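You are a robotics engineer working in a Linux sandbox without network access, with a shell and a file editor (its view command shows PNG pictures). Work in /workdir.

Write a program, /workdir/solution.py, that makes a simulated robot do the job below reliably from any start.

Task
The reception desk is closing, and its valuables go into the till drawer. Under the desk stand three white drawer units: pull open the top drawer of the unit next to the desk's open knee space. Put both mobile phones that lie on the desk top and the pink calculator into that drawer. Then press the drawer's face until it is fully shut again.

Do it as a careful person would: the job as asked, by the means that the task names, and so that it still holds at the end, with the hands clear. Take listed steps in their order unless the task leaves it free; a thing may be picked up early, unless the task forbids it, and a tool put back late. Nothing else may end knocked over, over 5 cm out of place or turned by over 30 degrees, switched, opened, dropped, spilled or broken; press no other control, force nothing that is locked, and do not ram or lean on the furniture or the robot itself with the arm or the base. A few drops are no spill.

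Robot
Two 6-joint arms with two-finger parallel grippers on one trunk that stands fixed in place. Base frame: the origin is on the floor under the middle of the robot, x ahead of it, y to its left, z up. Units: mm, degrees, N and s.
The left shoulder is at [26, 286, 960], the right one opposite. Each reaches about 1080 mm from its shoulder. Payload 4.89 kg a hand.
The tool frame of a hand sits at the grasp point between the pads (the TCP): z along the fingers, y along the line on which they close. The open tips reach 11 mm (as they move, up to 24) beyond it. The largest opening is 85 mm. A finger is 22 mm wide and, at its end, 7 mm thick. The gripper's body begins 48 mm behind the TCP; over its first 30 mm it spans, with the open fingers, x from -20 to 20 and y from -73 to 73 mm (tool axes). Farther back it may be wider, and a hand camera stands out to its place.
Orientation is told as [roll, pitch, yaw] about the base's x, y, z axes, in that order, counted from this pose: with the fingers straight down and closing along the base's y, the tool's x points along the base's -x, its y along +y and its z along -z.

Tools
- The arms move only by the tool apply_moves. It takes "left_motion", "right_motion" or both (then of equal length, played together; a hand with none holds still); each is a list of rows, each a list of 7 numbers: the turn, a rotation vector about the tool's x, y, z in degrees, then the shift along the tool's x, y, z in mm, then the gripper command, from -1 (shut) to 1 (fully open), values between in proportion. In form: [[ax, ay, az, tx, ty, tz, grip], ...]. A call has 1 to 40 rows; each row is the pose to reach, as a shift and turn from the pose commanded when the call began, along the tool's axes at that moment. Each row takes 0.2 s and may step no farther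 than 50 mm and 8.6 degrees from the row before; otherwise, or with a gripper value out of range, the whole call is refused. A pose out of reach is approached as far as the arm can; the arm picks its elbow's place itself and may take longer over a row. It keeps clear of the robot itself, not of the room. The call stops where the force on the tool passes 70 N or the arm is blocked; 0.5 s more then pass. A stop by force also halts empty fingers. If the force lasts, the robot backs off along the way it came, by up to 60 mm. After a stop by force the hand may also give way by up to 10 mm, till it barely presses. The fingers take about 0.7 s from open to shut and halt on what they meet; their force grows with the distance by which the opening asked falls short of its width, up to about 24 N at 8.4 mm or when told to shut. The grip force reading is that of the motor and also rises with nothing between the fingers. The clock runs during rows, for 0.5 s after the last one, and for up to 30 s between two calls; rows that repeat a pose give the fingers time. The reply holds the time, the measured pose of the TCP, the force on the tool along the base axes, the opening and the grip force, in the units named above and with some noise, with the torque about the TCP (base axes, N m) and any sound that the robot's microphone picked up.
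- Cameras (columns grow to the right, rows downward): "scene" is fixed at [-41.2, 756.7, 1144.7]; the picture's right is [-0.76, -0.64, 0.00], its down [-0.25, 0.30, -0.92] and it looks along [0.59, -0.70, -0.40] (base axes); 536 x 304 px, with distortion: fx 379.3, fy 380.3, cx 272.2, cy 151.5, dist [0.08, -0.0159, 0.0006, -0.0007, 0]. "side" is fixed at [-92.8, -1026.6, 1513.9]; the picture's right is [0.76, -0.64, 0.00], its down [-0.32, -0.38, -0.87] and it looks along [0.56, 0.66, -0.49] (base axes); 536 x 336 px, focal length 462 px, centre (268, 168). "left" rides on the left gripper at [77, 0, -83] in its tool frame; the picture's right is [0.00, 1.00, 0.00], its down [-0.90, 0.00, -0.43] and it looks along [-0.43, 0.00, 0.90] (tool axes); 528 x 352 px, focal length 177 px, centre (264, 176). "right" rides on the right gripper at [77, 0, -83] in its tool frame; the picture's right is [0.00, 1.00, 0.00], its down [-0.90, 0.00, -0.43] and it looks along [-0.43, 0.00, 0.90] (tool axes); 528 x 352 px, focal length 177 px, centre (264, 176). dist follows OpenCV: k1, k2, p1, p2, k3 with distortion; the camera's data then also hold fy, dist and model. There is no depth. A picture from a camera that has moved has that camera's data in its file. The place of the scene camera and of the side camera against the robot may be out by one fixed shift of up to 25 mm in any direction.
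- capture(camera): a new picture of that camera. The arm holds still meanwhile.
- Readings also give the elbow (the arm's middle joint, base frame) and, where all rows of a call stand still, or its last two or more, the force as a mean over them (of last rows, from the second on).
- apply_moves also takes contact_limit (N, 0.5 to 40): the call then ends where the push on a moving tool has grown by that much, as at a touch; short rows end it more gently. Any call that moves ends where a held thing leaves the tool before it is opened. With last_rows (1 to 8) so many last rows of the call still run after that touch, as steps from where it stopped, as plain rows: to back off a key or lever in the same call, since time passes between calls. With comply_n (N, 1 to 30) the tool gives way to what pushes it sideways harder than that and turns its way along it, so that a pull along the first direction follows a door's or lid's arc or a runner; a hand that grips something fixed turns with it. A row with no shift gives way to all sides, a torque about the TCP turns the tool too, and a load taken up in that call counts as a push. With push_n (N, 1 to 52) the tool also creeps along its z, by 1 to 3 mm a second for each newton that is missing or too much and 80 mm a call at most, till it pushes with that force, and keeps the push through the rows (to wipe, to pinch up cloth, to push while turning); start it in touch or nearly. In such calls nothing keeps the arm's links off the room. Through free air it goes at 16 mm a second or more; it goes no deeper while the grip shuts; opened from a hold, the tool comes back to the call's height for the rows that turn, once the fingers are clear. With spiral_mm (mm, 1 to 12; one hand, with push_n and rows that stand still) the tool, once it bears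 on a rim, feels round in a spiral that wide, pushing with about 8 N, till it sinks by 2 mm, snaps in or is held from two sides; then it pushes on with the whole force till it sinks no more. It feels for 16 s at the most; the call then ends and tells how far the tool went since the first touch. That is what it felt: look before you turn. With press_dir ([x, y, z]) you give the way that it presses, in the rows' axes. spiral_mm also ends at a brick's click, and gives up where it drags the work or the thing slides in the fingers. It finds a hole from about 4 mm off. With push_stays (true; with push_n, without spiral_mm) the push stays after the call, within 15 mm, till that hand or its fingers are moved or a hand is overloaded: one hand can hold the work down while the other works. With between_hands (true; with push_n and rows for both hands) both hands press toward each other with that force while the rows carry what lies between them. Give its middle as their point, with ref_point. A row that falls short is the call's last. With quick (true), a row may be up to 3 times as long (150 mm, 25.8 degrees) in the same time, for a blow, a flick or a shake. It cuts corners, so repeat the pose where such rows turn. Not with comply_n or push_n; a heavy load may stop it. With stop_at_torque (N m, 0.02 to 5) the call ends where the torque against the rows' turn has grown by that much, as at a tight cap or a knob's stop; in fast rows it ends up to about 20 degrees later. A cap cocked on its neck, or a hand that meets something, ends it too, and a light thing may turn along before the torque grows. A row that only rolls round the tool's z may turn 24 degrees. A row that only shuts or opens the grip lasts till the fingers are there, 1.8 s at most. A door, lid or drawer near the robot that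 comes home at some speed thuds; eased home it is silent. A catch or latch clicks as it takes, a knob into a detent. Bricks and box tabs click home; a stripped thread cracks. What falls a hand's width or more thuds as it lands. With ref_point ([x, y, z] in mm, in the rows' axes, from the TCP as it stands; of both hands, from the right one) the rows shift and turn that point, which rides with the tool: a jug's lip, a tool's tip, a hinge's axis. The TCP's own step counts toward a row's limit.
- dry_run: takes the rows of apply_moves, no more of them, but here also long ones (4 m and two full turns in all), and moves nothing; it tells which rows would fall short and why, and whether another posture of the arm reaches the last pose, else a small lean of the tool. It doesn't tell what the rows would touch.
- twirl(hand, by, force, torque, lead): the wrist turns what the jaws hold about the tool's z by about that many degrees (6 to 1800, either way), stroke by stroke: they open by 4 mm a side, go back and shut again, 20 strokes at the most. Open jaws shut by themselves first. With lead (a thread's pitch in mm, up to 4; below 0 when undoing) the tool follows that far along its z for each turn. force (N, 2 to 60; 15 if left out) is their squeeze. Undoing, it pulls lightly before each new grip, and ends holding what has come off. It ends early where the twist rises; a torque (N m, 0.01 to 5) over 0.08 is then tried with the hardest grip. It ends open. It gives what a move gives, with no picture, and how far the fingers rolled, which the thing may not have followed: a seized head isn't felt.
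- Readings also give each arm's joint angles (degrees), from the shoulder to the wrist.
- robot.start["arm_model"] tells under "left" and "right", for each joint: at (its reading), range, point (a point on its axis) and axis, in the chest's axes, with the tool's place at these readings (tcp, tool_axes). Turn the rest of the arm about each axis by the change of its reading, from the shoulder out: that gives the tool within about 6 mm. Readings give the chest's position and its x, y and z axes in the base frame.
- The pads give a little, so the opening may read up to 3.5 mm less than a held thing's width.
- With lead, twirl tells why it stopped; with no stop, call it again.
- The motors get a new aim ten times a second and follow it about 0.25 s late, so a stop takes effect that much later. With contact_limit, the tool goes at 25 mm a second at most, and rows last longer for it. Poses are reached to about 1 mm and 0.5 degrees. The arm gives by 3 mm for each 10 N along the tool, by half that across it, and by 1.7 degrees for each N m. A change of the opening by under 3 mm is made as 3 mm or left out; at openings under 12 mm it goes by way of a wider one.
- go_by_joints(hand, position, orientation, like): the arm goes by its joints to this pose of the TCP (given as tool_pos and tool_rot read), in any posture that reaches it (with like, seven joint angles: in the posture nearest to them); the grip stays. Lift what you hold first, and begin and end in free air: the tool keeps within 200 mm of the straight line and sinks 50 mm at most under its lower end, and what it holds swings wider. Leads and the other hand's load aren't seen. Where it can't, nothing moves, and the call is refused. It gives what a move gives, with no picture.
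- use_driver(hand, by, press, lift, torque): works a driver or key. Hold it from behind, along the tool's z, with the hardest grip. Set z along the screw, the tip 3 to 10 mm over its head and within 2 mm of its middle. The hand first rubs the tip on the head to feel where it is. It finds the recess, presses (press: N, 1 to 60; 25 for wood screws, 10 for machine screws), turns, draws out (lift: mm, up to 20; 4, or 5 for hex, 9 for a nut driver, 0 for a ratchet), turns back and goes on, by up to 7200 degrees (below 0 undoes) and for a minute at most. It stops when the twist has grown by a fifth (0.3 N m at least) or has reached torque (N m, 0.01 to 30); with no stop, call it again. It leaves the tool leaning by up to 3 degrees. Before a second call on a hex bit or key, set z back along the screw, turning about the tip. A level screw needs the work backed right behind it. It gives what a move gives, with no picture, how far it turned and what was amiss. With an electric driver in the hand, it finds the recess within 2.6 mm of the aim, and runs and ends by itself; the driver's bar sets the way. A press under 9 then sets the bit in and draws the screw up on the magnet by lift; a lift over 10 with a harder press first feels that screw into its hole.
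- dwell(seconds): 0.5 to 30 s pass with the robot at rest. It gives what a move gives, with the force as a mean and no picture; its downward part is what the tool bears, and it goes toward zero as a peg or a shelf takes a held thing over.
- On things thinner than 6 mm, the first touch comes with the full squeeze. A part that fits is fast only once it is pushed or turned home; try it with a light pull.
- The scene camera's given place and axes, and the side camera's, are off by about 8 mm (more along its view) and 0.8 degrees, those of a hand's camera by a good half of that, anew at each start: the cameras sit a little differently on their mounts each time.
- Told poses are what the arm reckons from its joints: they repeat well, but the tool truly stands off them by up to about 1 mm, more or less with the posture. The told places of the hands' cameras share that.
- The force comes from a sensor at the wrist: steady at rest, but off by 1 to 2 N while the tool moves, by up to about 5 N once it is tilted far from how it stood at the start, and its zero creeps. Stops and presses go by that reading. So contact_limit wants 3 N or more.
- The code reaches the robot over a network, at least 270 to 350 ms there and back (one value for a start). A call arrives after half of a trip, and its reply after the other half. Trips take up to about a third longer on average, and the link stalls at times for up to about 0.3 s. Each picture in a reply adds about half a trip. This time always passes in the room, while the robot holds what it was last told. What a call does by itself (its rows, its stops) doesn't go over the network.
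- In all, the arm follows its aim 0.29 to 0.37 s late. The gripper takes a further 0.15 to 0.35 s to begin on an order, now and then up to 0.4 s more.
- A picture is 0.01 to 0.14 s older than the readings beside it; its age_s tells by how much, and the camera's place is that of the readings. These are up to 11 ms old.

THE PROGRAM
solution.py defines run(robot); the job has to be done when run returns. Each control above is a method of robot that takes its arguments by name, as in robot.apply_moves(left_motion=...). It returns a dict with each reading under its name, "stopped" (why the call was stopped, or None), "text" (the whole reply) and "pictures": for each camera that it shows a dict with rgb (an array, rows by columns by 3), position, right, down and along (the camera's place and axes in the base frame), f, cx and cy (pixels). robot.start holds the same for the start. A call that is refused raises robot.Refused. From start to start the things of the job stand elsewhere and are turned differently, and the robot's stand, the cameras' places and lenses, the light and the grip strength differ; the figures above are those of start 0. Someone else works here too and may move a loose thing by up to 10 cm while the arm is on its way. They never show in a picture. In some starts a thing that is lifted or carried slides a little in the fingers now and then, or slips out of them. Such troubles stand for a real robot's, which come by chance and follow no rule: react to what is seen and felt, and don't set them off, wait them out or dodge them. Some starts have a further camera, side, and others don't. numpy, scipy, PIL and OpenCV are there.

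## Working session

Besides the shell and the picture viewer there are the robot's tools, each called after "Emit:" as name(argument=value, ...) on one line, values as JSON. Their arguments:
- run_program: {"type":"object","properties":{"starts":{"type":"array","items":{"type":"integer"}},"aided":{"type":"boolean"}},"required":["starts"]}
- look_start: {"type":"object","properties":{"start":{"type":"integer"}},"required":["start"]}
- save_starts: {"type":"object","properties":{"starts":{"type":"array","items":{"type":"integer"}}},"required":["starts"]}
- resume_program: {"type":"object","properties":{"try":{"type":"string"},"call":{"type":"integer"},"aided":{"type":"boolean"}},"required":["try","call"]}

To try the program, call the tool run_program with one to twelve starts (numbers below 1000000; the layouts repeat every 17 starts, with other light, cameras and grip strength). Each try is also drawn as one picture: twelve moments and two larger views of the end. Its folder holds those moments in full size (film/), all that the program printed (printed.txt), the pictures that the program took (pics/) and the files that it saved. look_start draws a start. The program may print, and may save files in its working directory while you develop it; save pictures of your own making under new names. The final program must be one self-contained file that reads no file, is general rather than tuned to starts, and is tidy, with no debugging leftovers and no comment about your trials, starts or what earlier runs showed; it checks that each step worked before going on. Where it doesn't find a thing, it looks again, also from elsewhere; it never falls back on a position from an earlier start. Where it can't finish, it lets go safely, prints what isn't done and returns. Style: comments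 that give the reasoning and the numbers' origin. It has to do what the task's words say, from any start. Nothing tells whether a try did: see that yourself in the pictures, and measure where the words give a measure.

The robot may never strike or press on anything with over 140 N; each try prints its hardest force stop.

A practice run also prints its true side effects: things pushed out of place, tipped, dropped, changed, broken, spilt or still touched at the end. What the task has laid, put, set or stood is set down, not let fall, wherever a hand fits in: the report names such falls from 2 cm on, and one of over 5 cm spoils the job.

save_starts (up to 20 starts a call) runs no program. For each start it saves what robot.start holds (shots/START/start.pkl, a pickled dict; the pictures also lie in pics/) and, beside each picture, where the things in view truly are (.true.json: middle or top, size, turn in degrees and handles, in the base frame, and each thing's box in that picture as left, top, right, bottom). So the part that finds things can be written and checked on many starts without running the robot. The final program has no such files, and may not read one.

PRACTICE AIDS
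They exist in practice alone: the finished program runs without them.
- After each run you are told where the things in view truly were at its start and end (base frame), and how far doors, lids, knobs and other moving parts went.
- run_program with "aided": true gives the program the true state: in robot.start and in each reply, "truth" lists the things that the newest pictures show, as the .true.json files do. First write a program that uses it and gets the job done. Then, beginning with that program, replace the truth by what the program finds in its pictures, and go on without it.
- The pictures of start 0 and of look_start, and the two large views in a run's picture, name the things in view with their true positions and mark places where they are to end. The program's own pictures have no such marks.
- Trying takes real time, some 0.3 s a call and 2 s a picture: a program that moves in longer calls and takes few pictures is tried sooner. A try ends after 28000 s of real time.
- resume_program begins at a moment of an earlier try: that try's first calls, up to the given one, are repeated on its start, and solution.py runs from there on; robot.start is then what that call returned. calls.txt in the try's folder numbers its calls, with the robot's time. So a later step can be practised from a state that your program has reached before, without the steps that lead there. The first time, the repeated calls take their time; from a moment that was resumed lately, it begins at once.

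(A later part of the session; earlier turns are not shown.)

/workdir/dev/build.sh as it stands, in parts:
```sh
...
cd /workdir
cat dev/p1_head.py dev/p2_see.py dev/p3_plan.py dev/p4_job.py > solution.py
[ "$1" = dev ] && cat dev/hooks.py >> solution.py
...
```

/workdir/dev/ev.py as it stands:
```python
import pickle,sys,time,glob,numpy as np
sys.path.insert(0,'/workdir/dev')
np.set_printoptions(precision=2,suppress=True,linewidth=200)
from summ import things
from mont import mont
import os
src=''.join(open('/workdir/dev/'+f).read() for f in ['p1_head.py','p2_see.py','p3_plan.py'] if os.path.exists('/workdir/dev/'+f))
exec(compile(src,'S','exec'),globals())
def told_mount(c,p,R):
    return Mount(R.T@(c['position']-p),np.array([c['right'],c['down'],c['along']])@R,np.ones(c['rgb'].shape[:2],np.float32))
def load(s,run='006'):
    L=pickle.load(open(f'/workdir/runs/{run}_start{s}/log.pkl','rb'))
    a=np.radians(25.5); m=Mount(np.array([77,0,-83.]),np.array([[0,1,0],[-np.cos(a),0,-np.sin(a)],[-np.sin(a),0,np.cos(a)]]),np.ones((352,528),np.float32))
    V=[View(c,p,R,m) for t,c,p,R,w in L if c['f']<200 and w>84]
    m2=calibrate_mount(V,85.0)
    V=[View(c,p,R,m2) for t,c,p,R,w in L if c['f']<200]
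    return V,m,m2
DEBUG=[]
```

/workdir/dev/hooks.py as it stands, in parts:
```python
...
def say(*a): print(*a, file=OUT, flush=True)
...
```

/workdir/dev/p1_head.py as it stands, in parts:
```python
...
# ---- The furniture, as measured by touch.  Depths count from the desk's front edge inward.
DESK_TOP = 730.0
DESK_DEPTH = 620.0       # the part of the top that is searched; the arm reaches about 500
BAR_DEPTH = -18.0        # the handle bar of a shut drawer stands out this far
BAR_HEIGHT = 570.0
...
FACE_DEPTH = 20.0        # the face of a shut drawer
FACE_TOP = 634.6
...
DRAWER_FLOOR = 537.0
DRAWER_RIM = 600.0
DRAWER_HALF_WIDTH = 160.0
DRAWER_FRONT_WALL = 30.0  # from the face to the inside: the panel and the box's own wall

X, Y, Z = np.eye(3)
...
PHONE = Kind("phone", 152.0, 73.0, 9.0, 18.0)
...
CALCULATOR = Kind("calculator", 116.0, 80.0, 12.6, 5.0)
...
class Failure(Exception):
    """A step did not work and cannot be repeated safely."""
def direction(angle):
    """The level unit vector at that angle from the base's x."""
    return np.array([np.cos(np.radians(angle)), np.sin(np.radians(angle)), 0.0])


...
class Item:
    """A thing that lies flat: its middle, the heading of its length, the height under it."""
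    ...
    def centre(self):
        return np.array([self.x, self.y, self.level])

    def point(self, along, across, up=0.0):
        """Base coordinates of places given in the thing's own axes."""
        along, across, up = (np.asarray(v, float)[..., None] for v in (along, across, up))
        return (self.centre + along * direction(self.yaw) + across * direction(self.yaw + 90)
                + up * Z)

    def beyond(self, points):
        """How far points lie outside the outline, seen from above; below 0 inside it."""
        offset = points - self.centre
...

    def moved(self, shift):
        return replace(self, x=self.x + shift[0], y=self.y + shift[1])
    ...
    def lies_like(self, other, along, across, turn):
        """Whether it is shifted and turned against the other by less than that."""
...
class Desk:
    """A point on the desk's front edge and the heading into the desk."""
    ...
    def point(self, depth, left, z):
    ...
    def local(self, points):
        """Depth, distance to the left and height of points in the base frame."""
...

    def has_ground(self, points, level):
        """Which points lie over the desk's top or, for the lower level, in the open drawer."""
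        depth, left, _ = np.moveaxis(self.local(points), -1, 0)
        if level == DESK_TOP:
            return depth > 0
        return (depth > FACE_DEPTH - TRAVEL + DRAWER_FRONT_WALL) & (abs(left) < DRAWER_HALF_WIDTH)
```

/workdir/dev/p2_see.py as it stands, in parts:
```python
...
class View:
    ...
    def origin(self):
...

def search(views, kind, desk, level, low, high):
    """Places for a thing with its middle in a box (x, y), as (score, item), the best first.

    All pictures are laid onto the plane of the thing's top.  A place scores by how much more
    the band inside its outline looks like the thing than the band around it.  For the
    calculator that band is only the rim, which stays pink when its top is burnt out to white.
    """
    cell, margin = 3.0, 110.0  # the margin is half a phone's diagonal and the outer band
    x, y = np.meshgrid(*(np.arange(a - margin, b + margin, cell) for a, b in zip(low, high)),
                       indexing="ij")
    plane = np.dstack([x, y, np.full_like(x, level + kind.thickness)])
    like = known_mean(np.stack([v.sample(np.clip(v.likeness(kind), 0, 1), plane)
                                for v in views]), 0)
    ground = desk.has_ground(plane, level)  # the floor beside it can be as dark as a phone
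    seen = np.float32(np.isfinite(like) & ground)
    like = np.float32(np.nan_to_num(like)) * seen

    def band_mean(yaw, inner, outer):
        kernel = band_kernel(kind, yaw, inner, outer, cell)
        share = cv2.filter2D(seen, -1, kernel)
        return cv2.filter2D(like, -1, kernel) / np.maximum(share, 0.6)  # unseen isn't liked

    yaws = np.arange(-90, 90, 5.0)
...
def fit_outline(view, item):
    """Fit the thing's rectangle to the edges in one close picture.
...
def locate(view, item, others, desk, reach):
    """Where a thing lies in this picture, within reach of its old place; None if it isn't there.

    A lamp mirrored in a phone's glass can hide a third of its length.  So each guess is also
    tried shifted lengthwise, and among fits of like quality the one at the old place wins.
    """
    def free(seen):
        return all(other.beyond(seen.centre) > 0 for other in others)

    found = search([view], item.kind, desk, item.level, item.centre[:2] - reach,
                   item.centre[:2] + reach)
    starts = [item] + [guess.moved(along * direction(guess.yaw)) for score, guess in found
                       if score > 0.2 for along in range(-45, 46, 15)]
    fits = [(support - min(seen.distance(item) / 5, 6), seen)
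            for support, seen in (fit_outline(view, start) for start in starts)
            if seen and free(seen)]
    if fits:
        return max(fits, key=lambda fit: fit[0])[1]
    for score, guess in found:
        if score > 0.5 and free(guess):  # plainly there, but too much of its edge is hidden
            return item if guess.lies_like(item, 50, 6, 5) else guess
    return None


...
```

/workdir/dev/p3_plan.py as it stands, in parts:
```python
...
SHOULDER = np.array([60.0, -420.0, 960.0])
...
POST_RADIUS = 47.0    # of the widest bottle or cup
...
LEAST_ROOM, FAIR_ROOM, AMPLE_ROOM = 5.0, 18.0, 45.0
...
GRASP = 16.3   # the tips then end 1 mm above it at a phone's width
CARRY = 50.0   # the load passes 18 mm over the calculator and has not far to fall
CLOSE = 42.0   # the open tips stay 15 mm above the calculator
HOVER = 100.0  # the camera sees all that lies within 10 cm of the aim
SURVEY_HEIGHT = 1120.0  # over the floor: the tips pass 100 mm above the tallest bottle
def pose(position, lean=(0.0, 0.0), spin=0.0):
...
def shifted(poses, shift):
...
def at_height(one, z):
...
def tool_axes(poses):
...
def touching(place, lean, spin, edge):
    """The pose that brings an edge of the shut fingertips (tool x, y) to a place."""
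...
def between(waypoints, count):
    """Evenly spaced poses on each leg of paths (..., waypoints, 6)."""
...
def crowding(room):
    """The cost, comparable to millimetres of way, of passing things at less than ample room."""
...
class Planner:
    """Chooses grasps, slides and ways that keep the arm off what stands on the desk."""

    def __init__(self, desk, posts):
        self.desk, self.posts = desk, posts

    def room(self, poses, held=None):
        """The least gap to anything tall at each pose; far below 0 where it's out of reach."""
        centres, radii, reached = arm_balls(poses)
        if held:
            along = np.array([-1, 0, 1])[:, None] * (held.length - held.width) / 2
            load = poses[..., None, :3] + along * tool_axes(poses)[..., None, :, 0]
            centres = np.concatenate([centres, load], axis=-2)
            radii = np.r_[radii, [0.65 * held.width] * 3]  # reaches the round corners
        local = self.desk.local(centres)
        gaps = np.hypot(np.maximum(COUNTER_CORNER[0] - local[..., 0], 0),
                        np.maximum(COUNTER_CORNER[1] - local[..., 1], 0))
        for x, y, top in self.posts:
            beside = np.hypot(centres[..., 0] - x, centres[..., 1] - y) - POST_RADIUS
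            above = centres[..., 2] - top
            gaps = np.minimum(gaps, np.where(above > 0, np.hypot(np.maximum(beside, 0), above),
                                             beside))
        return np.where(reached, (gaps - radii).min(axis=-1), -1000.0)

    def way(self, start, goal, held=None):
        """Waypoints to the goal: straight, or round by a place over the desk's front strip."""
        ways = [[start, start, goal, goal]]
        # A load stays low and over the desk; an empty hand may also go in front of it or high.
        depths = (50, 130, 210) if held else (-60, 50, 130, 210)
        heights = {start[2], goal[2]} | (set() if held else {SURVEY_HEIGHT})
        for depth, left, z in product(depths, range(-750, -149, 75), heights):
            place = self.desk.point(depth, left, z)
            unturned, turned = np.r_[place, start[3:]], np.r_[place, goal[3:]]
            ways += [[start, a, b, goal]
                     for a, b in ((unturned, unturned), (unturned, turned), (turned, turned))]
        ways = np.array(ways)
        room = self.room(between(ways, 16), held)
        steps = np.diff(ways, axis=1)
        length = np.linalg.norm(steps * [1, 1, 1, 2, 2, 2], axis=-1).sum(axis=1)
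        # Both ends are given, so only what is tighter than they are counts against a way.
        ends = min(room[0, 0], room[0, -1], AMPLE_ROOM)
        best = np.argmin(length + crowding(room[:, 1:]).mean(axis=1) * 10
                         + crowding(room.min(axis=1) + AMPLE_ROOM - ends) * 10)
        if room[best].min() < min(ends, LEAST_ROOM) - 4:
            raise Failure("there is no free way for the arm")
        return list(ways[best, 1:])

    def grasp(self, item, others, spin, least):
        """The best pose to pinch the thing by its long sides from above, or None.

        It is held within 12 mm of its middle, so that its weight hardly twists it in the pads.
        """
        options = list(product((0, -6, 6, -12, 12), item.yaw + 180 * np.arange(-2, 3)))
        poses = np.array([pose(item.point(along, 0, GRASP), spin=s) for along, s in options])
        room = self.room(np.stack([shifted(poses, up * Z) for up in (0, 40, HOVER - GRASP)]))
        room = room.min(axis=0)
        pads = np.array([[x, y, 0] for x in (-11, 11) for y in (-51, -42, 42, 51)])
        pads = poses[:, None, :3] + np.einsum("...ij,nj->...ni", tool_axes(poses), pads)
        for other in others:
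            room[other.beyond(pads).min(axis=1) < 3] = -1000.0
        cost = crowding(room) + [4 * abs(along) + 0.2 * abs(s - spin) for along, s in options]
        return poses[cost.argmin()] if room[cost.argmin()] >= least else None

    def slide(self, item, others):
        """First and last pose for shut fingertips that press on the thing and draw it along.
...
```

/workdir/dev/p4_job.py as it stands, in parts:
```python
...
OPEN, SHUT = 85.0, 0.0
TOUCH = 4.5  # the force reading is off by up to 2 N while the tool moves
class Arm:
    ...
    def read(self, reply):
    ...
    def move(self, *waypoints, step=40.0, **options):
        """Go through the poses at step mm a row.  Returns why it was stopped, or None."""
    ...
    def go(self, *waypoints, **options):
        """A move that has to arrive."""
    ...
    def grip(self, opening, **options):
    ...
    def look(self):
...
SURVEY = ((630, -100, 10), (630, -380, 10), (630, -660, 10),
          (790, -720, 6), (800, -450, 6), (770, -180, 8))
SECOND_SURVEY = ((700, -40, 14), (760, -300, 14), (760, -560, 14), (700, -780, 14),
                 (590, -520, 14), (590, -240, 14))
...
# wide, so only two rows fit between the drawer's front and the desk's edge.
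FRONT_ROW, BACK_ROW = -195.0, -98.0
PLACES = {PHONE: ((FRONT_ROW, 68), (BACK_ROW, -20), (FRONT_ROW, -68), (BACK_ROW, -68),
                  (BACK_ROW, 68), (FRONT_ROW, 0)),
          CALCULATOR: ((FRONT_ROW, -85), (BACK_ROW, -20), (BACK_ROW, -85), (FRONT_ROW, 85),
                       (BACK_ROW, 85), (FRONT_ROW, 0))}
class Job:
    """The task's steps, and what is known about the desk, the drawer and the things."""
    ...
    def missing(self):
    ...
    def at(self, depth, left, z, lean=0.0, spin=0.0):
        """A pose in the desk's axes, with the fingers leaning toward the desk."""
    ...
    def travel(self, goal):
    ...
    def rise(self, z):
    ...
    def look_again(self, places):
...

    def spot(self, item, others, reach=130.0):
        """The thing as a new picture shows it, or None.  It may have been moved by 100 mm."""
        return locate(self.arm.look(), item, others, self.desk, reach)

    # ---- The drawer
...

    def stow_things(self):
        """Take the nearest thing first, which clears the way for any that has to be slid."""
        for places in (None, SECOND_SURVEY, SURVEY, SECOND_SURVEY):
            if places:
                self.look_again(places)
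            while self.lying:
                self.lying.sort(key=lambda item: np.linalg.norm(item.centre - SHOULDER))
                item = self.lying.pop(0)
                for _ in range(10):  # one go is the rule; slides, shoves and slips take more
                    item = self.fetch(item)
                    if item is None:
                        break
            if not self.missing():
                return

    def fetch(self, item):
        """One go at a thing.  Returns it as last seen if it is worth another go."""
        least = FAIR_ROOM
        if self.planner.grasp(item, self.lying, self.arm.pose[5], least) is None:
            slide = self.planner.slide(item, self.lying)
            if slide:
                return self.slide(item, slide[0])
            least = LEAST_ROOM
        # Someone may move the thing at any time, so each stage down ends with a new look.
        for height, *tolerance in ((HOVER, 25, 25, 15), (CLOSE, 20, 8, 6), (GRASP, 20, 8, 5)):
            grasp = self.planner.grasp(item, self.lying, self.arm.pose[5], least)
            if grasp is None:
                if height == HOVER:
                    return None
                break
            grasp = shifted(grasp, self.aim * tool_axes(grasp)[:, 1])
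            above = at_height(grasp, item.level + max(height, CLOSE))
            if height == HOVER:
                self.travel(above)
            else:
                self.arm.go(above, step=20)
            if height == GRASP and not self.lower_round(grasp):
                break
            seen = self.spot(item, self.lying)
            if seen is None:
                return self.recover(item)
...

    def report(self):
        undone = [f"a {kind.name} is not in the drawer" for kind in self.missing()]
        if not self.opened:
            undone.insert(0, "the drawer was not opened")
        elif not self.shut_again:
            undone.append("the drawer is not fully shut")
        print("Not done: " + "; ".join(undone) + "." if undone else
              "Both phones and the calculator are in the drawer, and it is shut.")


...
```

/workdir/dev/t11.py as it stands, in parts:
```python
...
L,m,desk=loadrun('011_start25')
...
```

```bash
cd /workdir && cp -r dev dev_bak_011 && python3 - <<'E'
p='dev/p1_head.py'; s=open(p).read()
s=s.replace('''DESK_TOP = 730.0
''','''DESK_TOP = 730.0
DESK_THICKNESS = 30.0
''')
s=s.replace('''DRAWER_FRONT_WALL = 30.0  # from the face to the inside: the panel and the box's own wall
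''','''DRAWER_FRONT, DRAWER_BACK = -275.0, 61.0  # the depths of its inner walls when it is open
''')
a=s.index('    def has_ground(')
s=s[:a]+'''    def inside(self, points, level):
        """How far points lie inside the desk's edge or, at the lower level, the drawer's walls."""
        depth, left, _ = np.moveaxis(self.local(points), -1, 0)
        if level == DESK_TOP:
            return depth
        return np.min([depth - DRAWER_FRONT, DRAWER_BACK - depth, DRAWER_HALF_WIDTH - abs(left)], 0)

    def gap(self, points):
        """The distance of points from the desk's top, the unit under it and the open drawer."""
        depth, left, z = np.moveaxis(self.local(points), -1, 0)
        underside = DESK_TOP - DESK_THICKNESS
        corners = ((-depth, np.maximum(z - DESK_TOP, underside - z)),
                   (FACE_DEPTH - depth, np.maximum(z - underside, FACE_TOP - z)),
                   (DRAWER_HALF_WIDTH - abs(left), z - DRAWER_RIM),
                   (depth - DRAWER_FRONT, z - FACE_TOP))
        return np.linalg.norm(np.maximum(corners, 0), axis=1).min(axis=0)
'''
open(p,'w').write(s)

p='dev/p2_see.py'; s=open(p).read()
s=s.replace("def search(views, kind, desk, level, low, high):","def search(views, kind, desk, level, low, high, others=()):")
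s=s.replace('''    ground = desk.has_ground(plane, level)  # the floor beside it can be as dark as a phone
''','''    ground = desk.inside(plane, level) > 0  # the floor beside it can be as dark as a phone
    for other in others:
        ground &= other.beyond(plane) > 0
''')
s=s.replace('''    def free(seen):
        return all(other.beyond(seen.centre) > 0 for other in others)

    found = search([view], item.kind, desk, item.level, item.centre[:2] - reach,
                   item.centre[:2] + reach)
''','''    def possible(seen):  # it may overhang the desk's edge, but can't reach through a wall
        ends = desk.inside(seen.point(np.array([-0.43, 0.43]) * seen.kind.length, 0), seen.level)
        return ((ends.max() if seen.level == DESK_TOP else ends.min()) > 0
                and all(other.beyond(seen.centre) > 0 for other in others))

    found = search([view], item.kind, desk, item.level, item.centre[:2] - reach,
                   item.centre[:2] + reach, others)
''')
s=s.replace("if seen and free(seen)]","if seen and possible(seen)]").replace("if score > 0.5 and free(guess):","if score > 0.5 and possible(guess):")
open(p,'w').write(s)

p='dev/p3_plan.py'; s=open(p).read()
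s=s.replace('''"""Chooses grasps, slides and ways that keep the arm off what stands on the desk."""''','''"""Chooses grasps, slides and ways that keep the arm off the furniture and what is on it."""''')
s=s.replace('''        """The least gap to anything tall at each pose; far below 0 where it's out of reach."""''','''        """The least gap to anything at each pose; far below 0 where it's out of reach."""''')
s=s.replace('''        return np.where(reached, (gaps - radii).min(axis=-1), -1000.0)
''','''        room = (gaps - radii).min(axis=-1)
        # The furniture's place is known four times as well as a bottle's, and it can't be tipped.
        furniture = 4 * (self.desk.gap(centres) - radii).min(axis=-1)
        room = np.where(poses[..., 2] < DESK_TOP, np.minimum(room, furniture), room)
        return np.where(reached, room, -1000.0)
''')
a=s.index('    def way(')
s=s[:a]+'''    def way(self, start, goal, held=None):
        """Waypoints to the goal: straight, or round by a place where the hand may also turn."""
        if min(start[2], goal[2]) < DESK_TOP:
            places, high = product((-160, -130, -100), (-50, 0, 50)), DRAWER_FLOOR + HOVER
        else:
            # A load stays low and over the desk; an empty hand may also go in front of it.
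            depths = (50, 130, 210) if held else (-60, 50, 130, 210)
            places, high = product(depths, range(-750, -149, 75)), SURVEY_HEIGHT
        heights = {(start[2], goal[2])} | {(z, z) for z in (start[2], goal[2], held and goal[2]
                                                            or high)}
        ways = [[start, start, goal, goal]]
        for (depth, left), zs, ends in product(places, heights, ((start, start), (start, goal),
                                                                 (goal, goal))):
            ways.append([start, *(np.r_[self.desk.point(depth, left, z), end[3:]]
                                  for z, end in zip(zs, ends)), goal])
        ways = np.array(ways)
        room = self.room(between(ways, 16), held)
        steps = np.diff(ways, axis=1)
        length = np.linalg.norm(steps * [1, 1, 1, 2, 2, 2], axis=-1).sum(axis=1)
        # Both ends are given, so only what is tighter than they are counts against a way.
        ends = min(room[0, 0], room[0, -1], AMPLE_ROOM)
        best = np.argmin(length + crowding(room[:, 1:]).mean(axis=1) * 10
                         + crowding(room.min(axis=1) + AMPLE_ROOM - ends) * 10)
        if room[best].min() < min(ends, LEAST_ROOM) - 4:
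            raise Failure("there is no free way for the arm")
        return list(ways[best, 1:])

    def grasp(self, item, others, spin, least):
        """The best pose to pinch the thing by its long sides from above, or None.

        It is held within 12 mm of its middle, so that its weight hardly twists it in the pads.
        """
        options = list(product((0, -6, 6, -12, 12), item.yaw + 180 * np.arange(-2, 3)))
        poses = np.array([pose(item.point(along, 0, GRASP), spin=s) for along, s in options])
        rises = np.linspace(0, (HOVER if item.level == DESK_TOP else CARRY) - GRASP, 3)
        room = self.room(np.stack([shifted(poses, up * Z) for up in rises])).min(axis=0)
        pads = np.array([[x, y, 0] for x in (-11, 11) for y in (-51, -42, 42, 51)])
        pads = poses[:, None, :3] + np.einsum("...ij,nj->...ni", tool_axes(poses), pads)
        for other in others:
            room[other.beyond(pads).min(axis=1) < 3] = -1000.0
        cost = crowding(room) + [4 * abs(along) + 0.2 * abs(s - spin) for along, s in options]
        return poses[cost.argmin()] if room[cost.argmin()] >= least else None

    def slide(self, item, others):
        """First and last pose for shut fingertips that press on the thing and draw it along.

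        The hand reaches farther when it leans.  It presses at the leading edge, so that the
        thing trails behind without turning.  None if no slide brings it to a roomy grasp.
        """
        toward = np.degrees(np.arctan2(*(item.centre - SHOULDER)[1::-1]))
        options = list(product((10, 16, 22, 28, 34, 40), toward + np.arange(-60, 61, 15)))
        kind, best = item.kind, (np.inf, None)
        inset = np.array([kind.length, kind.width]) / 2 - kind.rim
        for angle in toward + np.arange(0, 360, 15):
            distances = self.slide_distances(item, direction(angle), others)
            if not distances:
                continue
            own = direction(angle - item.yaw)[:2]
            place = item.point(*own / np.abs(own / inset).max(), kind.thickness)
            firsts = np.array([touching(place, tilt * direction(heading)[:2], heading, (11, 0))
                               for tilt, heading in options])
            lasts = shifted(firsts, np.mean(distances) * direction(angle))
            paths = np.stack([shifted(firsts, 60 * Z), firsts, lasts, shifted(lasts, 60 * Z)], 1)
            room = self.room(between(paths, 6)).min(axis=1)
            cost = (distances[0] - 20 * len(distances) + crowding(room)
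                    + [3 * tilt for tilt, _ in options])
            cost[room < LEAST_ROOM] = np.inf
            if cost.min() < best[0]:
                best = (cost.min(), (firsts[cost.argmin()], lasts[cost.argmin()]))
        return best[1]

    def slide_distances(self, item, heading, others):
        """The first five of the shifts that way, 10 mm apart, which allow a roomy grasp."""
        along, across = np.mgrid[-1:1:7j, -1:1:5j].reshape(2, -1)
        body = item.point(along * item.kind.length / 2, across * item.kind.width / 2)

        def gaps(points):
            posts = self.posts if item.level == DESK_TOP else ()
            return np.min([self.desk.inside(points, item.level)]
                          + [other.beyond(points) for other in others]
                          + [np.hypot(*(points[:, :2] - post[:2]).T) - POST_RADIUS
                             for post in posts], axis=1)

        good, at_first = [], gaps(body)
        for distance in range(10, 301, 10):
            # It keeps 8 mm from everything, or gets away from what is nearer than that.
            if (gaps(body + distance * heading) < np.minimum(8, at_first + distance / 8)).any():
                break
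            if self.grasp(item.moved(distance * heading), others, 0.0, FAIR_ROOM) is not None:
                good.append(distance)
            if good and distance - good[0] >= 40 or good and good[-1] < distance:
                break
        return good
'''
open(p,'w').write(s)

p='dev/p4_job.py'; s=open(p).read()
s=s.replace('''    def spot(self, item, others, reach=130.0):
        """The thing as a new picture shows it, or None.  It may have been moved by 100 mm."""
        return locate(self.arm.look(), item, others, self.desk, reach)
''','''    def beside(self, item):
        """The other things on its level."""
        return self.lying if item.level == DESK_TOP else self.stowed

    def spot(self, item, reach=130.0):
        """The thing as a new picture shows it, or None.  It may have been moved by 100 mm."""
        return locate(self.arm.look(), item, self.beside(item), self.desk, reach)
''')
a=s.index('    def stow_things('); b=s.index('    def report(')
s=s[:a]+'''    def stow_things(self):
        """Take the nearest thing first, which clears the way for any that has to be slid."""
        for places in (None, SECOND_SURVEY, SURVEY, SECOND_SURVEY):
            if places:
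                self.look_again(places)
            while self.lying:
                self.lying.sort(key=lambda item: np.linalg.norm(item.centre - SHOULDER))
                self.stow(self.lying.pop(0))
            if not self.missing():
                return

    def stow(self, item):
        """Work on one thing until it is laid down in the drawer, lost or found to be stuck.

        One go is the rule; slides, shoves and slips take more.  A thing that has slipped into
        the drawer is picked up there and set down properly.
        """
        try:
            for _ in range(10):
                item = self.fetch(item)
                if item is None or self.holding():
                    item = item and self.carry(item)
                if item is None:
                    return
        except Failure as trouble:
            print(f"Leaving the {item.kind.name} for now: {trouble}.")
            self.let_go()
        if item.level == DRAWER_FLOOR:
            self.stowed.append(item)
        self.withdraw(DESK_TOP)

    def withdraw(self, level):
        """Lift the hand to look down on that level.  In the drawer it makes for the middle."""
        if self.arm.position[2] < DESK_TOP:
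            self.rise(DRAWER_FLOOR + CLOSE)
            self.travel(np.r_[self.desk.point(MIDDLE_ROW, 0, level + HOVER), self.arm.pose[3:]])
        else:
            self.rise(DESK_TOP + HOVER)

    def fetch(self, item):
        """One go at gripping a thing or sliding it nearer.  Returns it as last seen, or None."""
        least = FAIR_ROOM
        if self.planner.grasp(item, self.beside(item), self.arm.pose[5], least) is None:
            slide = self.planner.slide(item, self.beside(item))
            if slide:
                return self.slide(item, slide[0])
            least = LEAST_ROOM
        # Someone may move the thing at any time, so each stage down ends with a new look.  A
        # stage is a height, and how far the thing may then lie off: along, across and turned.
        stages = [(HOVER, 25, 25, 15), (CLOSE, 20, 8, 6), (GRASP, 20, 8, 5)]
        if item.level == DRAWER_FLOOR:
            stages[0] = (CARRY, 25, 25, 15)  # the desk's edge may be in the way higher up
        for stage, (height, *tolerance) in enumerate(stages):
            grasp = self.planner.grasp(item, self.beside(item), self.arm.pose[5], least)
            if grasp is None:
                if stage == 0:
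                    raise Failure("the arm can neither take nor slide it")
                break
            grasp = shifted(grasp, self.aim * tool_axes(grasp)[:, 1])
            above = at_height(grasp, item.level + max(height, CLOSE))
            if stage == 0:
                self.travel(above)
            else:
                self.arm.go(above, step=20)
            if height == GRASP and not self.lower_round(grasp):
                break
            seen = self.spot(item)
            if seen is None:
                return self.recover(item)
            item, unmoved = seen, seen.lies_like(item, *tolerance)
            if not unmoved:
                break
            least = LEAST_ROOM
        else:
            self.arm.grip(SHUT)
            self.held = item.kind
            if self.holding():
                return item
            self.release()
        self.withdraw(item.level)
        return item

    def lower_round(self, grasp):
        """Lower the open fingers to both sides of the thing; False if one lands on top of it."""
        before = self.arm.torque
        if not self.arm.move(grasp, step=4, contact_limit=TOUCH):
            return True
        # The torque tells which finger it was.  Next time the hand aims more to that side.
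        side = -np.sign((self.arm.torque - before) @ self.arm.axes[:, 0])
        self.aim = np.clip(self.aim + 1.5 * side, -3, 3)
        return False

    def recover(self, item):
        """Look for a thing from two places higher up, where more is seen."""
        self.withdraw(DESK_TOP)
        if item.level == DESK_TOP:
            places = (self.arm.pose, shifted(self.arm.pose, 110 * Z - 40 * direction(self.desk.yaw)))
        else:
            first = self.at(MIDDLE_ROW, 0, DESK_TOP + CARRY, 0, self.crosswise())
            places = (first, shifted(first, tool_axes(first) @ [-70, 0, 0]))
            item = item.moved(first[:3] - item.centre)
        for place in places:
            if self.planner.room(place) > 0:
                self.travel(place)
                seen = self.spot(item, 200.0)
                if seen:
                    return seen
        self.doubted.append(item)
        return None

    def slide(self, item, first):
        """Draw the thing to where it can be pinched; returns it as it then lies."""
        self.travel(shifted(first, 60 * Z))
        seen = self.spot(item)
        if seen is None:
            return self.recover(item)
        slide = self.planner.slide(seen, self.beside(seen))
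        if slide is None or not seen.lies_like(item, 25, 25, 15):
            return seen
        first, last = slide
        self.travel(shifted(first, 60 * Z))
        self.arm.grip(SHUT)
        self.arm.go(shifted(first, 20 * Z), step=20)
        # 5 mm below the thing's top is still above the desk: no touch means it has been moved.
        if self.arm.move(shifted(first, -5 * Z), step=3, contact_limit=TOUCH):
            # 7 N on rubber holds far better than the thing's 9 N on the smooth desk.
            self.arm.move(at_height(last, self.arm.position[2]), step=8, push_n=7,
                          press_dir=(-Z @ self.arm.axes).tolist())
            seen = seen.moved(self.arm.position - first[:3])
        self.arm.go(at_height(self.arm.pose, first[2] + 60), step=20)
        self.arm.grip(OPEN)
        return self.spot(seen) or self.recover(seen)

    def holding(self):
        return self.held is not None and abs(self.arm.width - self.held.width) < 4

    def release(self):
        self.held = None
        self.arm.grip(OPEN)

    def crosswise(self):
        """The nearer of the two spins at which the fingers close along the drawer's runners."""
        return 90 if self.arm.pose[5] > self.desk.yaw else -90

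    def carry(self, item):
        """Lay the held thing in the drawer.  If it slips out, returns it as it then lies."""
        spin, z = self.crosswise(), item.level + CARRY
        lifted = at_height(self.arm.pose, z)
        entry = self.at(BACK_ROW, 0, DRAWER_FLOOR + CARRY, 0, spin)
        if item.level == DESK_TOP:
            # It crosses the desk's edge above the drawer's opening, never above the floor.
            way = (self.planner.way(lifted, self.at(45, -150, z, 0, spin), item.kind)
                   + [self.at(-15, -80, z, 0, spin), at_height(entry, z), entry])
        else:
            way = self.planner.way(lifted, entry, item.kind)
        if self.bring(lifted, step=10) and self.bring(*way, step=35) and self.lay_down():
            return None
        self.release()
        last = Item(item.kind, *self.arm.position[:2], self.arm.pose[5], DESK_TOP)
        seen = self.recover(last) if self.arm.position[2] > DESK_TOP else None
        return seen or self.recover(replace(last, level=DRAWER_FLOOR))

    def bring(self, *waypoints, step):
        """A move with a load; False if the load has slipped out."""
        try:
            self.arm.go(*waypoints, step=step)
        except Failure:
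            if self.holding():
                raise
        return self.holding()

    def lay_down(self):
        """Set the held thing on a free place of the drawer's floor; False if it slips out."""
        kind, spin, z = self.held, self.crosswise(), self.arm.position[2]
        # It may have slid in the fingers on the way.
        guess = Item(kind, *self.arm.position[:2], self.arm.pose[5], z - GRASP)
        seen = fit_outline(self.arm.look(), guess)[1] or guess
        offset = (seen.centre - guess.centre) @ direction(guess.yaw) * direction(guess.yaw)

        def fault(place):
            along, across = np.mgrid[-1:1:9j, -1:1:5j].reshape(2, -1)
            needed = guess.moved(place[:3] - guess.centre).point(  # with the open fingers
                along * (kind.length / 2 + 5), across * 52)
            return (sum((other.beyond(needed) < 0).sum() for other in self.stowed)
                    + 1000 * (self.planner.room(shifted(place, -offset)) < 0))

        place = min((self.at(depth, left, z, 0, spin) for depth, left in PLACES[kind]), key=fault)
        laid = Item(kind, *place[:2], place[5], DRAWER_FLOOR)
        place = shifted(place, -offset)
        if not self.bring(place, step=25):
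            return False
        self.arm.move(at_height(place, DRAWER_FLOOR + GRASP - 8), step=3, contact_limit=6)
        if not self.holding():
            return False
        self.release()
        self.rise(DRAWER_FLOOR + HOVER)
        self.stowed.append(self.spot(laid, 30.0) or laid)
        self.rise(DESK_TOP + HOVER)
        return True

    # ---- Giving up

    def let_go(self):
        """Set down what is held where the hand is, open the fingers and draw back a little."""
        if self.holding():
            self.arm.move(at_height(self.arm.pose, DRAWER_FLOOR), step=4, contact_limit=6)
        self.held = None
        self.arm.grip(min(self.arm.width + 25, OPEN))
        self.arm.move(shifted(self.arm.pose, -30 * self.arm.axes[:, 2]), step=5, contact_limit=15)

'''+s[b:]
s=s.replace("FRONT_ROW, BACK_ROW = -195.0, -98.0\n","FRONT_ROW, BACK_ROW = -195.0, -98.0\nMIDDLE_ROW = -140.0  # here the hand can go up and down however it is turned\n")
open(p,'w').write(s)
E
grep -n "has_ground\|DRAWER_FRONT_WALL" dev/p*.py; sed -i 's/def t11//' dev/t11.py; python3 dev/t10.py 011_start25 011_start22 011_start26 011_start21
```

```text
011_start25 22 0 calculator z 772.0 [-3.1 -0.4 -0.1]
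011_start25 22 1 calculator z 772.0 [-3.1 -0.4 -0.1]
011_start25 23 0 calculator z 746.0 [-3.  -0.2  0. ]
011_start25 23 1 calculator z 746.0 [-3.  -0.2  0. ]
011_start25 28 median abs [0.88 0.3  0.14 0.33]
011_start22 23 0 calculator z 823.0 [-1.5  0.4  1.8]
011_start22 23 1 calculator z 823.0 [-1.5  0.5  1.7]
011_start22 40 median abs [1.3  0.26 0.39 0.34]
011_start26 28 median abs [1.31 0.14 0.32 0.33]
011_start21 15 0 calculator z 826.0 [-1.5  3.3  1.1]
011_start21 15 1 calculator z 826.0 [-1.5  3.3  1.1]
011_start21 20 0 calculator z 822.0 [-3.   3.3  2.5]
011_start21 20 1 calculator z 822.0 [-3.   3.3  2.3]
011_start21 21 0 calculator z 830.0 [-3.6  0.8  0. ]
011_start21 21 1 calculator z 830.0 [-3.6  0.8  0. ]
011_start21 22 0 calculator z 771.0 [-3.8  0.7  0.1]
011_start21 22 1 calculator z 771.0 [-3.8  0.7  0.1]
011_start21 23 0 calculator z 746.0 [-4.1  0.3  0.1]
011_start21 23 1 calculator z 746.0 [-4.1  0.3  0.1]
011_start21 25 0 calculator z 657.0 [ 2.9 -1.6 -0.3]
011_start21 25 1 calculator z 657.0 [ 2.9 -1.6 -0.3]
011_start21 26 0 phone z 825.0 [-0.4  1.5 -0.8]
011_start21 26 1 phone z 825.0 [-0.4  1.5 -0.8]
011_start21 27 0 phone z 820.0 [-2.2  1.8  0.3]
011_start21 27 1 phone z 820.0 [-2.1  1.8  0.3]
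011_start21 32 median abs [1.96 0.82 0.3  0.33]
```

```bash
cd /workdir && python3 - <<'E'
p='dev/p3_plan.py'; s=open(p).read()
s=s.replace('''        heights = {(start[2], goal[2])} | {(z, z) for z in (start[2], goal[2], held and goal[2]
                                                            or high)}
        ways = [[start, start, goal, goal]]
        for (depth, left), zs, ends in product(places, heights, ((start, start), (start, goal),
                                                                 (goal, goal))):
            ways.append([start, *(np.r_[self.desk.point(depth, left, z), end[3:]]
                                  for z, end in zip(zs, ends)), goal])
''','''        stages = ((start, start), (start, goal), (goal, goal))
        heights = [(a[2], b[2]) for a, b in stages] + ([] if held else [(high, high)])
        ways = [[start, start, goal, goal]]
        for (depth, left), (z1, z2), (a, b) in product(places, heights, stages):
            ways.append([start, np.r_[self.desk.point(depth, left, z1), a[3:]],
                         np.r_[self.desk.point(depth, left, z2), b[3:]], goal])
''')
s=s.replace('''            if good and distance - good[0] >= 40 or good and good[-1] < distance:
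                break
''','''            if good and (len(good) == 5 or good[-1] < distance):
                break
''')
open(p,'w').write(s)
p='dev/p4_job.py'; s=open(p).read()
s=s.replace('''                item = self.fetch(item)
                if item is None or self.holding():
                    item = item and self.carry(item)
                if item is None:
                    return
''','''                seen = self.fetch(item)
                if self.holding():
                    if self.carry(seen):
                        return
                    seen = self.find_fallen(item.kind)
                if seen is None:
                    break
                item = seen
''')
s=s.replace('''            self.stowed.append(item)
        self.withdraw(DESK_TOP)
''','''            self.stowed.append(item)
        self.withdraw(DESK_TOP)
        self.release()
''')
s=s.replace('''        """Lay the held thing in the drawer.  If it slips out, returns it as it then lies."""''','''        """Lay the held thing in the drawer; False if it slips out."""''')
s=s.replace('''        if self.bring(lifted, step=10) and self.bring(*way, step=35) and self.lay_down():
            return None
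        self.release()
        last = Item(item.kind, *self.arm.position[:2], self.arm.pose[5], DESK_TOP)
''','''        return self.bring(lifted, step=10) and self.bring(*way, step=35) and self.lay_down()

    def find_fallen(self, kind):
        """Look for a thing that has slipped out: on the desk below the hand, then in the drawer."""
        self.release()
        last = Item(kind, *self.arm.position[:2], self.arm.pose[5], DESK_TOP)
''')
s=s.replace('''            places = (self.arm.pose, shifted(self.arm.pose, 110 * Z - 40 * direction(self.desk.yaw)))
        else:
            first = self.at(MIDDLE_ROW, 0, DESK_TOP + CARRY, 0, self.crosswise())
            places = (first, shifted(first, tool_axes(first) @ [-70, 0, 0]))
            item = item.moved(first[:3] - item.centre)
        for place in places:
''','''            first, step = self.arm.pose, 110 * Z - 40 * direction(self.desk.yaw)
        else:
            first = self.at(MIDDLE_ROW, 0, DESK_TOP + HOVER, 0, self.crosswise())
            item, step = item.moved(first[:3] - item.centre), tool_axes(first) @ [-70, 0, 0]
        for place in (first, shifted(first, step)):
''')
open(p,'w').write(s)
E
cat > dev/drop.py <<'E'

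# ---------------- forced drops (practice only)
_bring = Job.bring
RNG = None
def bring(self, *waypoints, step):
    global RNG
    if RNG is None: RNG = np.random.default_rng(int(abs(self.arm.mount.origin[0]) * 1000))
    done = STATE.setdefault('dropped', set())
    if len(waypoints) > 4 and len(self.stowed) not in done:
        done.add(len(self.stowed))
        d = RNG.uniform(-110, 5); l = RNG.uniform(-95, 10)
        p = self.at(d, l, 780, 0, waypoints[-1][5] + RNG.uniform(-20, 20))
        if not _bring(self, *waypoints[:-3], p, step=step): return False
        say('FORCED DROP', d, l); self.arm.grip(OPEN); self.arm.grip(SHUT)
        return False
    return _bring(self, *waypoints, step=step)
Job.bring = bring
E
cat > dev/build.sh <<'E'
#!/bin/sh
cd /workdir
cat dev/p1_head.py dev/p2_see.py dev/p3_plan.py dev/p4_job.py > solution.py
[ "$1" = dev ] && cat dev/hooks.py >> solution.py
[ -n "$2" ] && cat dev/$2.py >> solution.py
python3 -c "import ast;ast.parse(open('/workdir/solution.py').read())" && wc -l solution.py
E
cat dev/t9.py; cat > dev/t12.py <<'E'
# planner inside the drawer: random fallen poses with 0..2 things in their slots
import time
for f in ('p1_head','p2_see','p3_plan'): exec(open(f'/workdir/dev/{f}.py').read())
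rng=np.random.default_rng(1); import collections; C=collections.Counter(); tm=[]
for n in range(150):
    desk=Desk(rng.choice([600,650.]),rng.uniform(130,280),0.0); P=Planner(desk,np.zeros((0,3)))
    mk=lambda k,d,l,y: Item(k,*desk.point(d,l,0)[:2],y,DRAWER_FLOOR)
    O=[mk(PHONE,-195,68,90),mk(CALCULATOR,-195,-85,90)][:rng.integers(0,3)]
    d,l,y=rng.uniform(-150,20),rng.uniform(-85,30),90+rng.normal(0,20)
    it=mk(PHONE if len(O)==2 or rng.random()<.5 else CALCULATOR,d,l,y)
    if desk.inside(it.point([-70,70,-70,70],[-36,-36,36,36]),it.level).min()<0: continue
    t=time.time(); r='direct'
    g=P.grasp(it,O,90,FAIR_ROOM); hub=pose(desk.point(-140,0,830),spin=90)
    try:
        if g is None:
            s=P.slide(it,O)
            if s:
                P.way(hub,shifted(s[0],60*Z)); it=it.moved(s[1][:3]-s[0][:3]); hub=shifted(s[1],60*Z); g=P.grasp(it,O,90,FAIR_ROOM); r='slide'
                if g is None: r='slide-nograsp'
            else:
                g=P.grasp(it,O,90,LEAST_ROOM); r='tight' if g is not None else 'STUCK'
        if g is not None:
            P.way(hub,at_height(g,587)); P.way(at_height(g,587),pose(desk.point(-98,0,587),spin=90 if g[5]>0 else -90),it.kind)
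            P.way(at_height(g,579),np.r_[desk.point(-140,0,830),g[3:]])
    except Failure: r+='-noway'
    tm.append(time.time()-t); C[r]+=1
    if r not in('direct','slide','tight'): print(r,len(O),it.kind.name,round(d),round(l),round(y))
print(C,max(tm))
E
python3 dev/t12.py
```

```text
exec(open('/workdir/dev/ev.py').read())
for s in range(17):
    T=things(s); h=[t for t in T if t['name']=='top supplies pedestal drawer'][0]['handles'][0]
    d=Desk(h[0]+18,h[1],0)
    posts=np.array([d.point(10,-855,900),d.point(288,-838,935),d.point(341,-395,1010)])
    P=Planner(d,posts)
    items=[Item(PHONE if t['name'][0]=='m' else CALCULATOR,*t['centre'][:2],wrap(t['yaw']+90,180),730.) for t in T if t['name'] in('mobile phone','calculator')]
    items.sort(key=lambda i:np.linalg.norm(i.centre-SHOULDER))
    out=[]
    while items:
        it=items.pop(0); t0=time.time()
        g=P.grasp(it,items,0.)
        hub=pose(d.point(45,-150,780),spin=90)
        if g is None:
            sl=P.slide(it,items)
            if sl is None: out.append(f'{it.kind.name[:4]} NOSLIDE'); continue
            a,b=sl
            w=P.way(at_height(hub,830),shifted(a,60*Z))
            r=P.room(between(np.array([at_height(hub,830)]+w),30)).min()
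            out.append(f'{it.kind.name[:4]} slide {(b-a)[:2].round()} lean {a[3:5].round()} room {P.room(between(np.array(sl),8)).min():.0f} way {r:.0f} t{time.time()-t0:.1f}')
            it=replace(it,x=it.x+b[0]-a[0],y=it.y+b[1]-a[1]); g=P.grasp(it,items,a[5])
        hub[5]=90 if g[5]>0 else -90
        w=P.way(at_height(g,780),hub,it.kind)
        r=P.room(between(np.array([at_height(g,780)]+w),30),it.kind).min()
        out.append(f'{it.kind.name[:4]} spin {g[5]:.0f} off {np.hypot(g[0]-it.x,g[1]-it.y):.0f} room {P.room(g):.0f} carry {r:.0f}')
    print(s,' | '.join(out))
STUCK 2 phone -135 -42 66
STUCK 2 phone -149 -26 71
Counter({'slide': 74, 'direct': 62, 'STUCK': 2}) 0.36665773391723633
```

```bash
cd /workdir && sed -i 's/P.grasp(it,items,0.)/P.grasp(it,items,0.,FAIR_ROOM)/; s/P.grasp(it,items,a\[5\])/P.grasp(it,items,a[5],FAIR_ROOM)/' dev/t9.py && python3 dev/t9.py | tr '|' '\n' | grep -E 'slide|SLIDE' | cut -c1-100; dev/build.sh dev drop
```

```text
 calc slide [-88.  19.] lean [ 9. -5.] room 63 way 51 t0.8 
 calc slide [-79.  14.] lean [ 6. -8.] room 58 way 55 t0.7 
 phon slide [-86.  27.] lean [ 5. -9.] room 64 way 53 t0.8 
 phon slide [-89.  16.] lean [ 6. -8.] room 57 way 55 t0.9 
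 phon slide [-6. 29.] lean [10.  2.] room 46 way 46 t0.4 
 calc slide [-2. 40.] lean [ 7. -7.] room 48 way 49 t0.4 
 phon slide [-153.   47.] lean [21. -6.] room 42 way 57 t0.9 
 phon slide [-60.  -7.] lean [9. 4.] room 45 way 45 t0.6 
 calc slide [-40.  -6.] lean [9. 4.] room 46 way 46 t0.5 
 calc slide [30. 26.] lean [ 4. -9.] room 50 way 48 t0.5 
 calc slide [-20.  23.] lean [ 4. -9.] room 56 way 57 t0.4 
 phon slide [-27.  13.] lean [ 6. -8.] room 48 way 50 t0.6 
 calc slide [-80.   0.] lean [9. 5.] room 46 way 46 t0.4 
 phon slide [-102.   42.] lean [ 9. -4.] room 50 way 58 t0.8 
 phon slide [-160.  -11.] lean [27. -5.] room 49 way 46 t0.9 
 phon slide [-122.   46.] lean [ 14. -17.] room 50 way 47 t0.8 
 phon slide [-77.  23.] lean [ 5. -9.] room 68 way 53 t0.8 
 phon slide [-50.  33.] lean [ 5. -9.] room 78 way 52 t0.7 
1316 solution.py
```

Emit:
run_program(starts=[27,28,29], aided=true)

```text
start 27: the program ran to its end; ended at 473 s after 258 calls; force stops 0; side effects: none; picture: runs/014_start27/film.png
truly, at the start (base frame, mm): top supplies pedestal drawer middle [813.0, 230.0, 556.0], slid to 0.0 (shut 0.0, open 325.0); mobile phone middle [839.0, -229.0, 734.0], turned 168.0 degrees; mobile phone middle [718.0, -481.0, 734.0], turned 31.0 degrees; calculator middle [900.0, -484.0, 738.0], turned 107.0 degrees; shaker cup lid middle [660.0, -625.0, 867.0], turned 90.0 degrees; shaker cup middle [660.0, -625.0, 798.0], turned 90.0 degrees; desk bell middle [760.0, 250.0, 761.0], turned -90.0 degrees; drink flask lid middle [938.0, -607.0, 878.0], turned 90.0 degrees; drink flask middle [938.0, -607.0, 793.0], turned 90.0 degrees
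truly, at the end (base frame, mm): top supplies pedestal drawer middle [813.0, 230.0, 556.0], slid to -0.0 (shut 0.0, open 325.0); mobile phone middle [887.0, 228.0, 551.0], turned 178.0 degrees; mobile phone middle [935.0, 226.0, 542.0], turned -65.0 degrees; calculator middle [788.0, 146.0, 545.0], turned 180.0 degrees; desk bell middle [760.0, 250.0, 761.0], turned -90.0 degrees; notepad middle [960.0, 180.0, 734.0], turned 0.0 degrees
truly, parts that move: top supplies pedestal drawer slides from 0 (shut) to 325 (open) mm: 0 at the start, 0 to 325 on the way, -0 at the end; cash box key turns from 0 (shut) to 90 (open) degrees: -0 at the start, -0 to -0 on the way, -0 at the end; cash box lid turns from 0 (shut) to 105 (open) degrees: -0 at the start, -0 to -0 on the way, -0 at the end; middle supplies pedestal drawer slides from 0 (shut) to 325 (open) mm: 0 at the start, 0 to 0 on the way, 0 at the end
Not done: a phone is not in the drawer.

start 28: the program ran to its end; ended at 419 s after 201 calls; force stops 0; side effects: phone a was dropped, not set down; calculator was dropped, not set down; phone b was dropped, not set down; picture: runs/014_start28/film.png
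truly, at the start (base frame, mm): top supplies pedestal drawer middle [813.0, 230.0, 556.0], slid to 0.0 (shut 0.0, open 325.0); mobile phone middle [978.0, -343.0, 734.0], turned -108.0 degrees; mobile phone middle [762.0, -414.0, 734.0], turned 171.0 degrees; calculator middle [905.0, -474.0, 738.0], turned -70.0 degrees; desk bell middle [760.0, 250.0, 761.0], turned -90.0 degrees; shaker cup lid middle [660.0, -625.0, 867.0], turned 90.0 degrees; shaker cup middle [660.0, -625.0, 798.0], turned 90.0 degrees
truly, at the end (base frame, mm): top supplies pedestal drawer middle [813.0, 230.0, 556.0], slid to -0.0 (shut 0.0, open 325.0); mobile phone middle [886.0, 210.0, 542.0], turned -180.0 degrees; mobile phone middle [789.0, 299.0, 542.0], turned 180.0 degrees; calculator middle [789.0, 147.0, 545.0], turned 0.0 degrees; desk bell middle [760.0, 250.0, 761.0], turned -90.0 degrees; notepad middle [960.0, 180.0, 734.0], turned 0.0 degrees
truly, parts that move: top supplies pedestal drawer slides from 0 (shut) to 325 (open) mm: 0 at the start, 0 to 325 on the way, -0 at the end; cash box key turns from 0 (shut) to 90 (open) degrees: -0 at the start, -0 to -0 on the way, -0 at the end; cash box lid turns from 0 (shut) to 105 (open) degrees: -0 at the start, -0 to -0 on the way, -0 at the end; middle supplies pedestal drawer slides from 0 (shut) to 325 (open) mm: 0 at the start, 0 to 0 on the way, 0 at the end
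Both phones and the calculator are in the drawer, and it is shut.

start 29: the program ran to its end; ended at 412 s after 207 calls; force stops 0; side effects: none; picture: runs/014_start29/film.png
truly, at the start (base frame, mm): top supplies pedestal drawer middle [813.0, 130.0, 556.0], slid to 0.0 (shut 0.0, open 325.0); mobile phone middle [1051.0, -550.0, 734.0], turned 85.0 degrees; mobile phone middle [815.0, -378.0, 734.0], turned 116.0 degrees; calculator middle [1029.0, -421.0, 738.0], turned 29.0 degrees; desk bell middle [760.0, 150.0, 761.0], turned -90.0 degrees; shaker cup lid middle [660.0, -725.0, 867.0], turned 90.0 degrees; shaker cup middle [660.0, -725.0, 798.0], turned 90.0 degrees
truly, at the end (base frame, mm): top supplies pedestal drawer middle [813.0, 130.0, 556.0], slid to -0.0 (shut 0.0, open 325.0); mobile phone middle [792.0, 202.0, 550.0], turned -1.0 degrees; mobile phone middle [836.0, 195.0, 542.0], turned -18.0 degrees; calculator middle [794.0, 48.0, 545.0], turned 1.0 degrees; desk bell middle [760.0, 150.0, 761.0], turned -90.0 degrees; notepad middle [960.0, 80.0, 734.0], turned 0.0 degrees
truly, parts that move: top supplies pedestal drawer slides from 0 (shut) to 325 (open) mm: 0 at the start, 0 to 325 on the way, -0 at the end; cash box key turns from 0 (shut) to 90 (open) degrees: -0 at the start, -0 to -0 on the way, -0 at the end; cash box lid turns from 0 (shut) to 105 (open) degrees: -0 at the start, -0 to -0 on the way, -0 at the end; middle supplies pedestal drawer slides from 0 (shut) to 325 (open) mm: 0 at the start, 0 to 0 on the way, 0 at the end
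Not done: a phone is not in the drawer.
```

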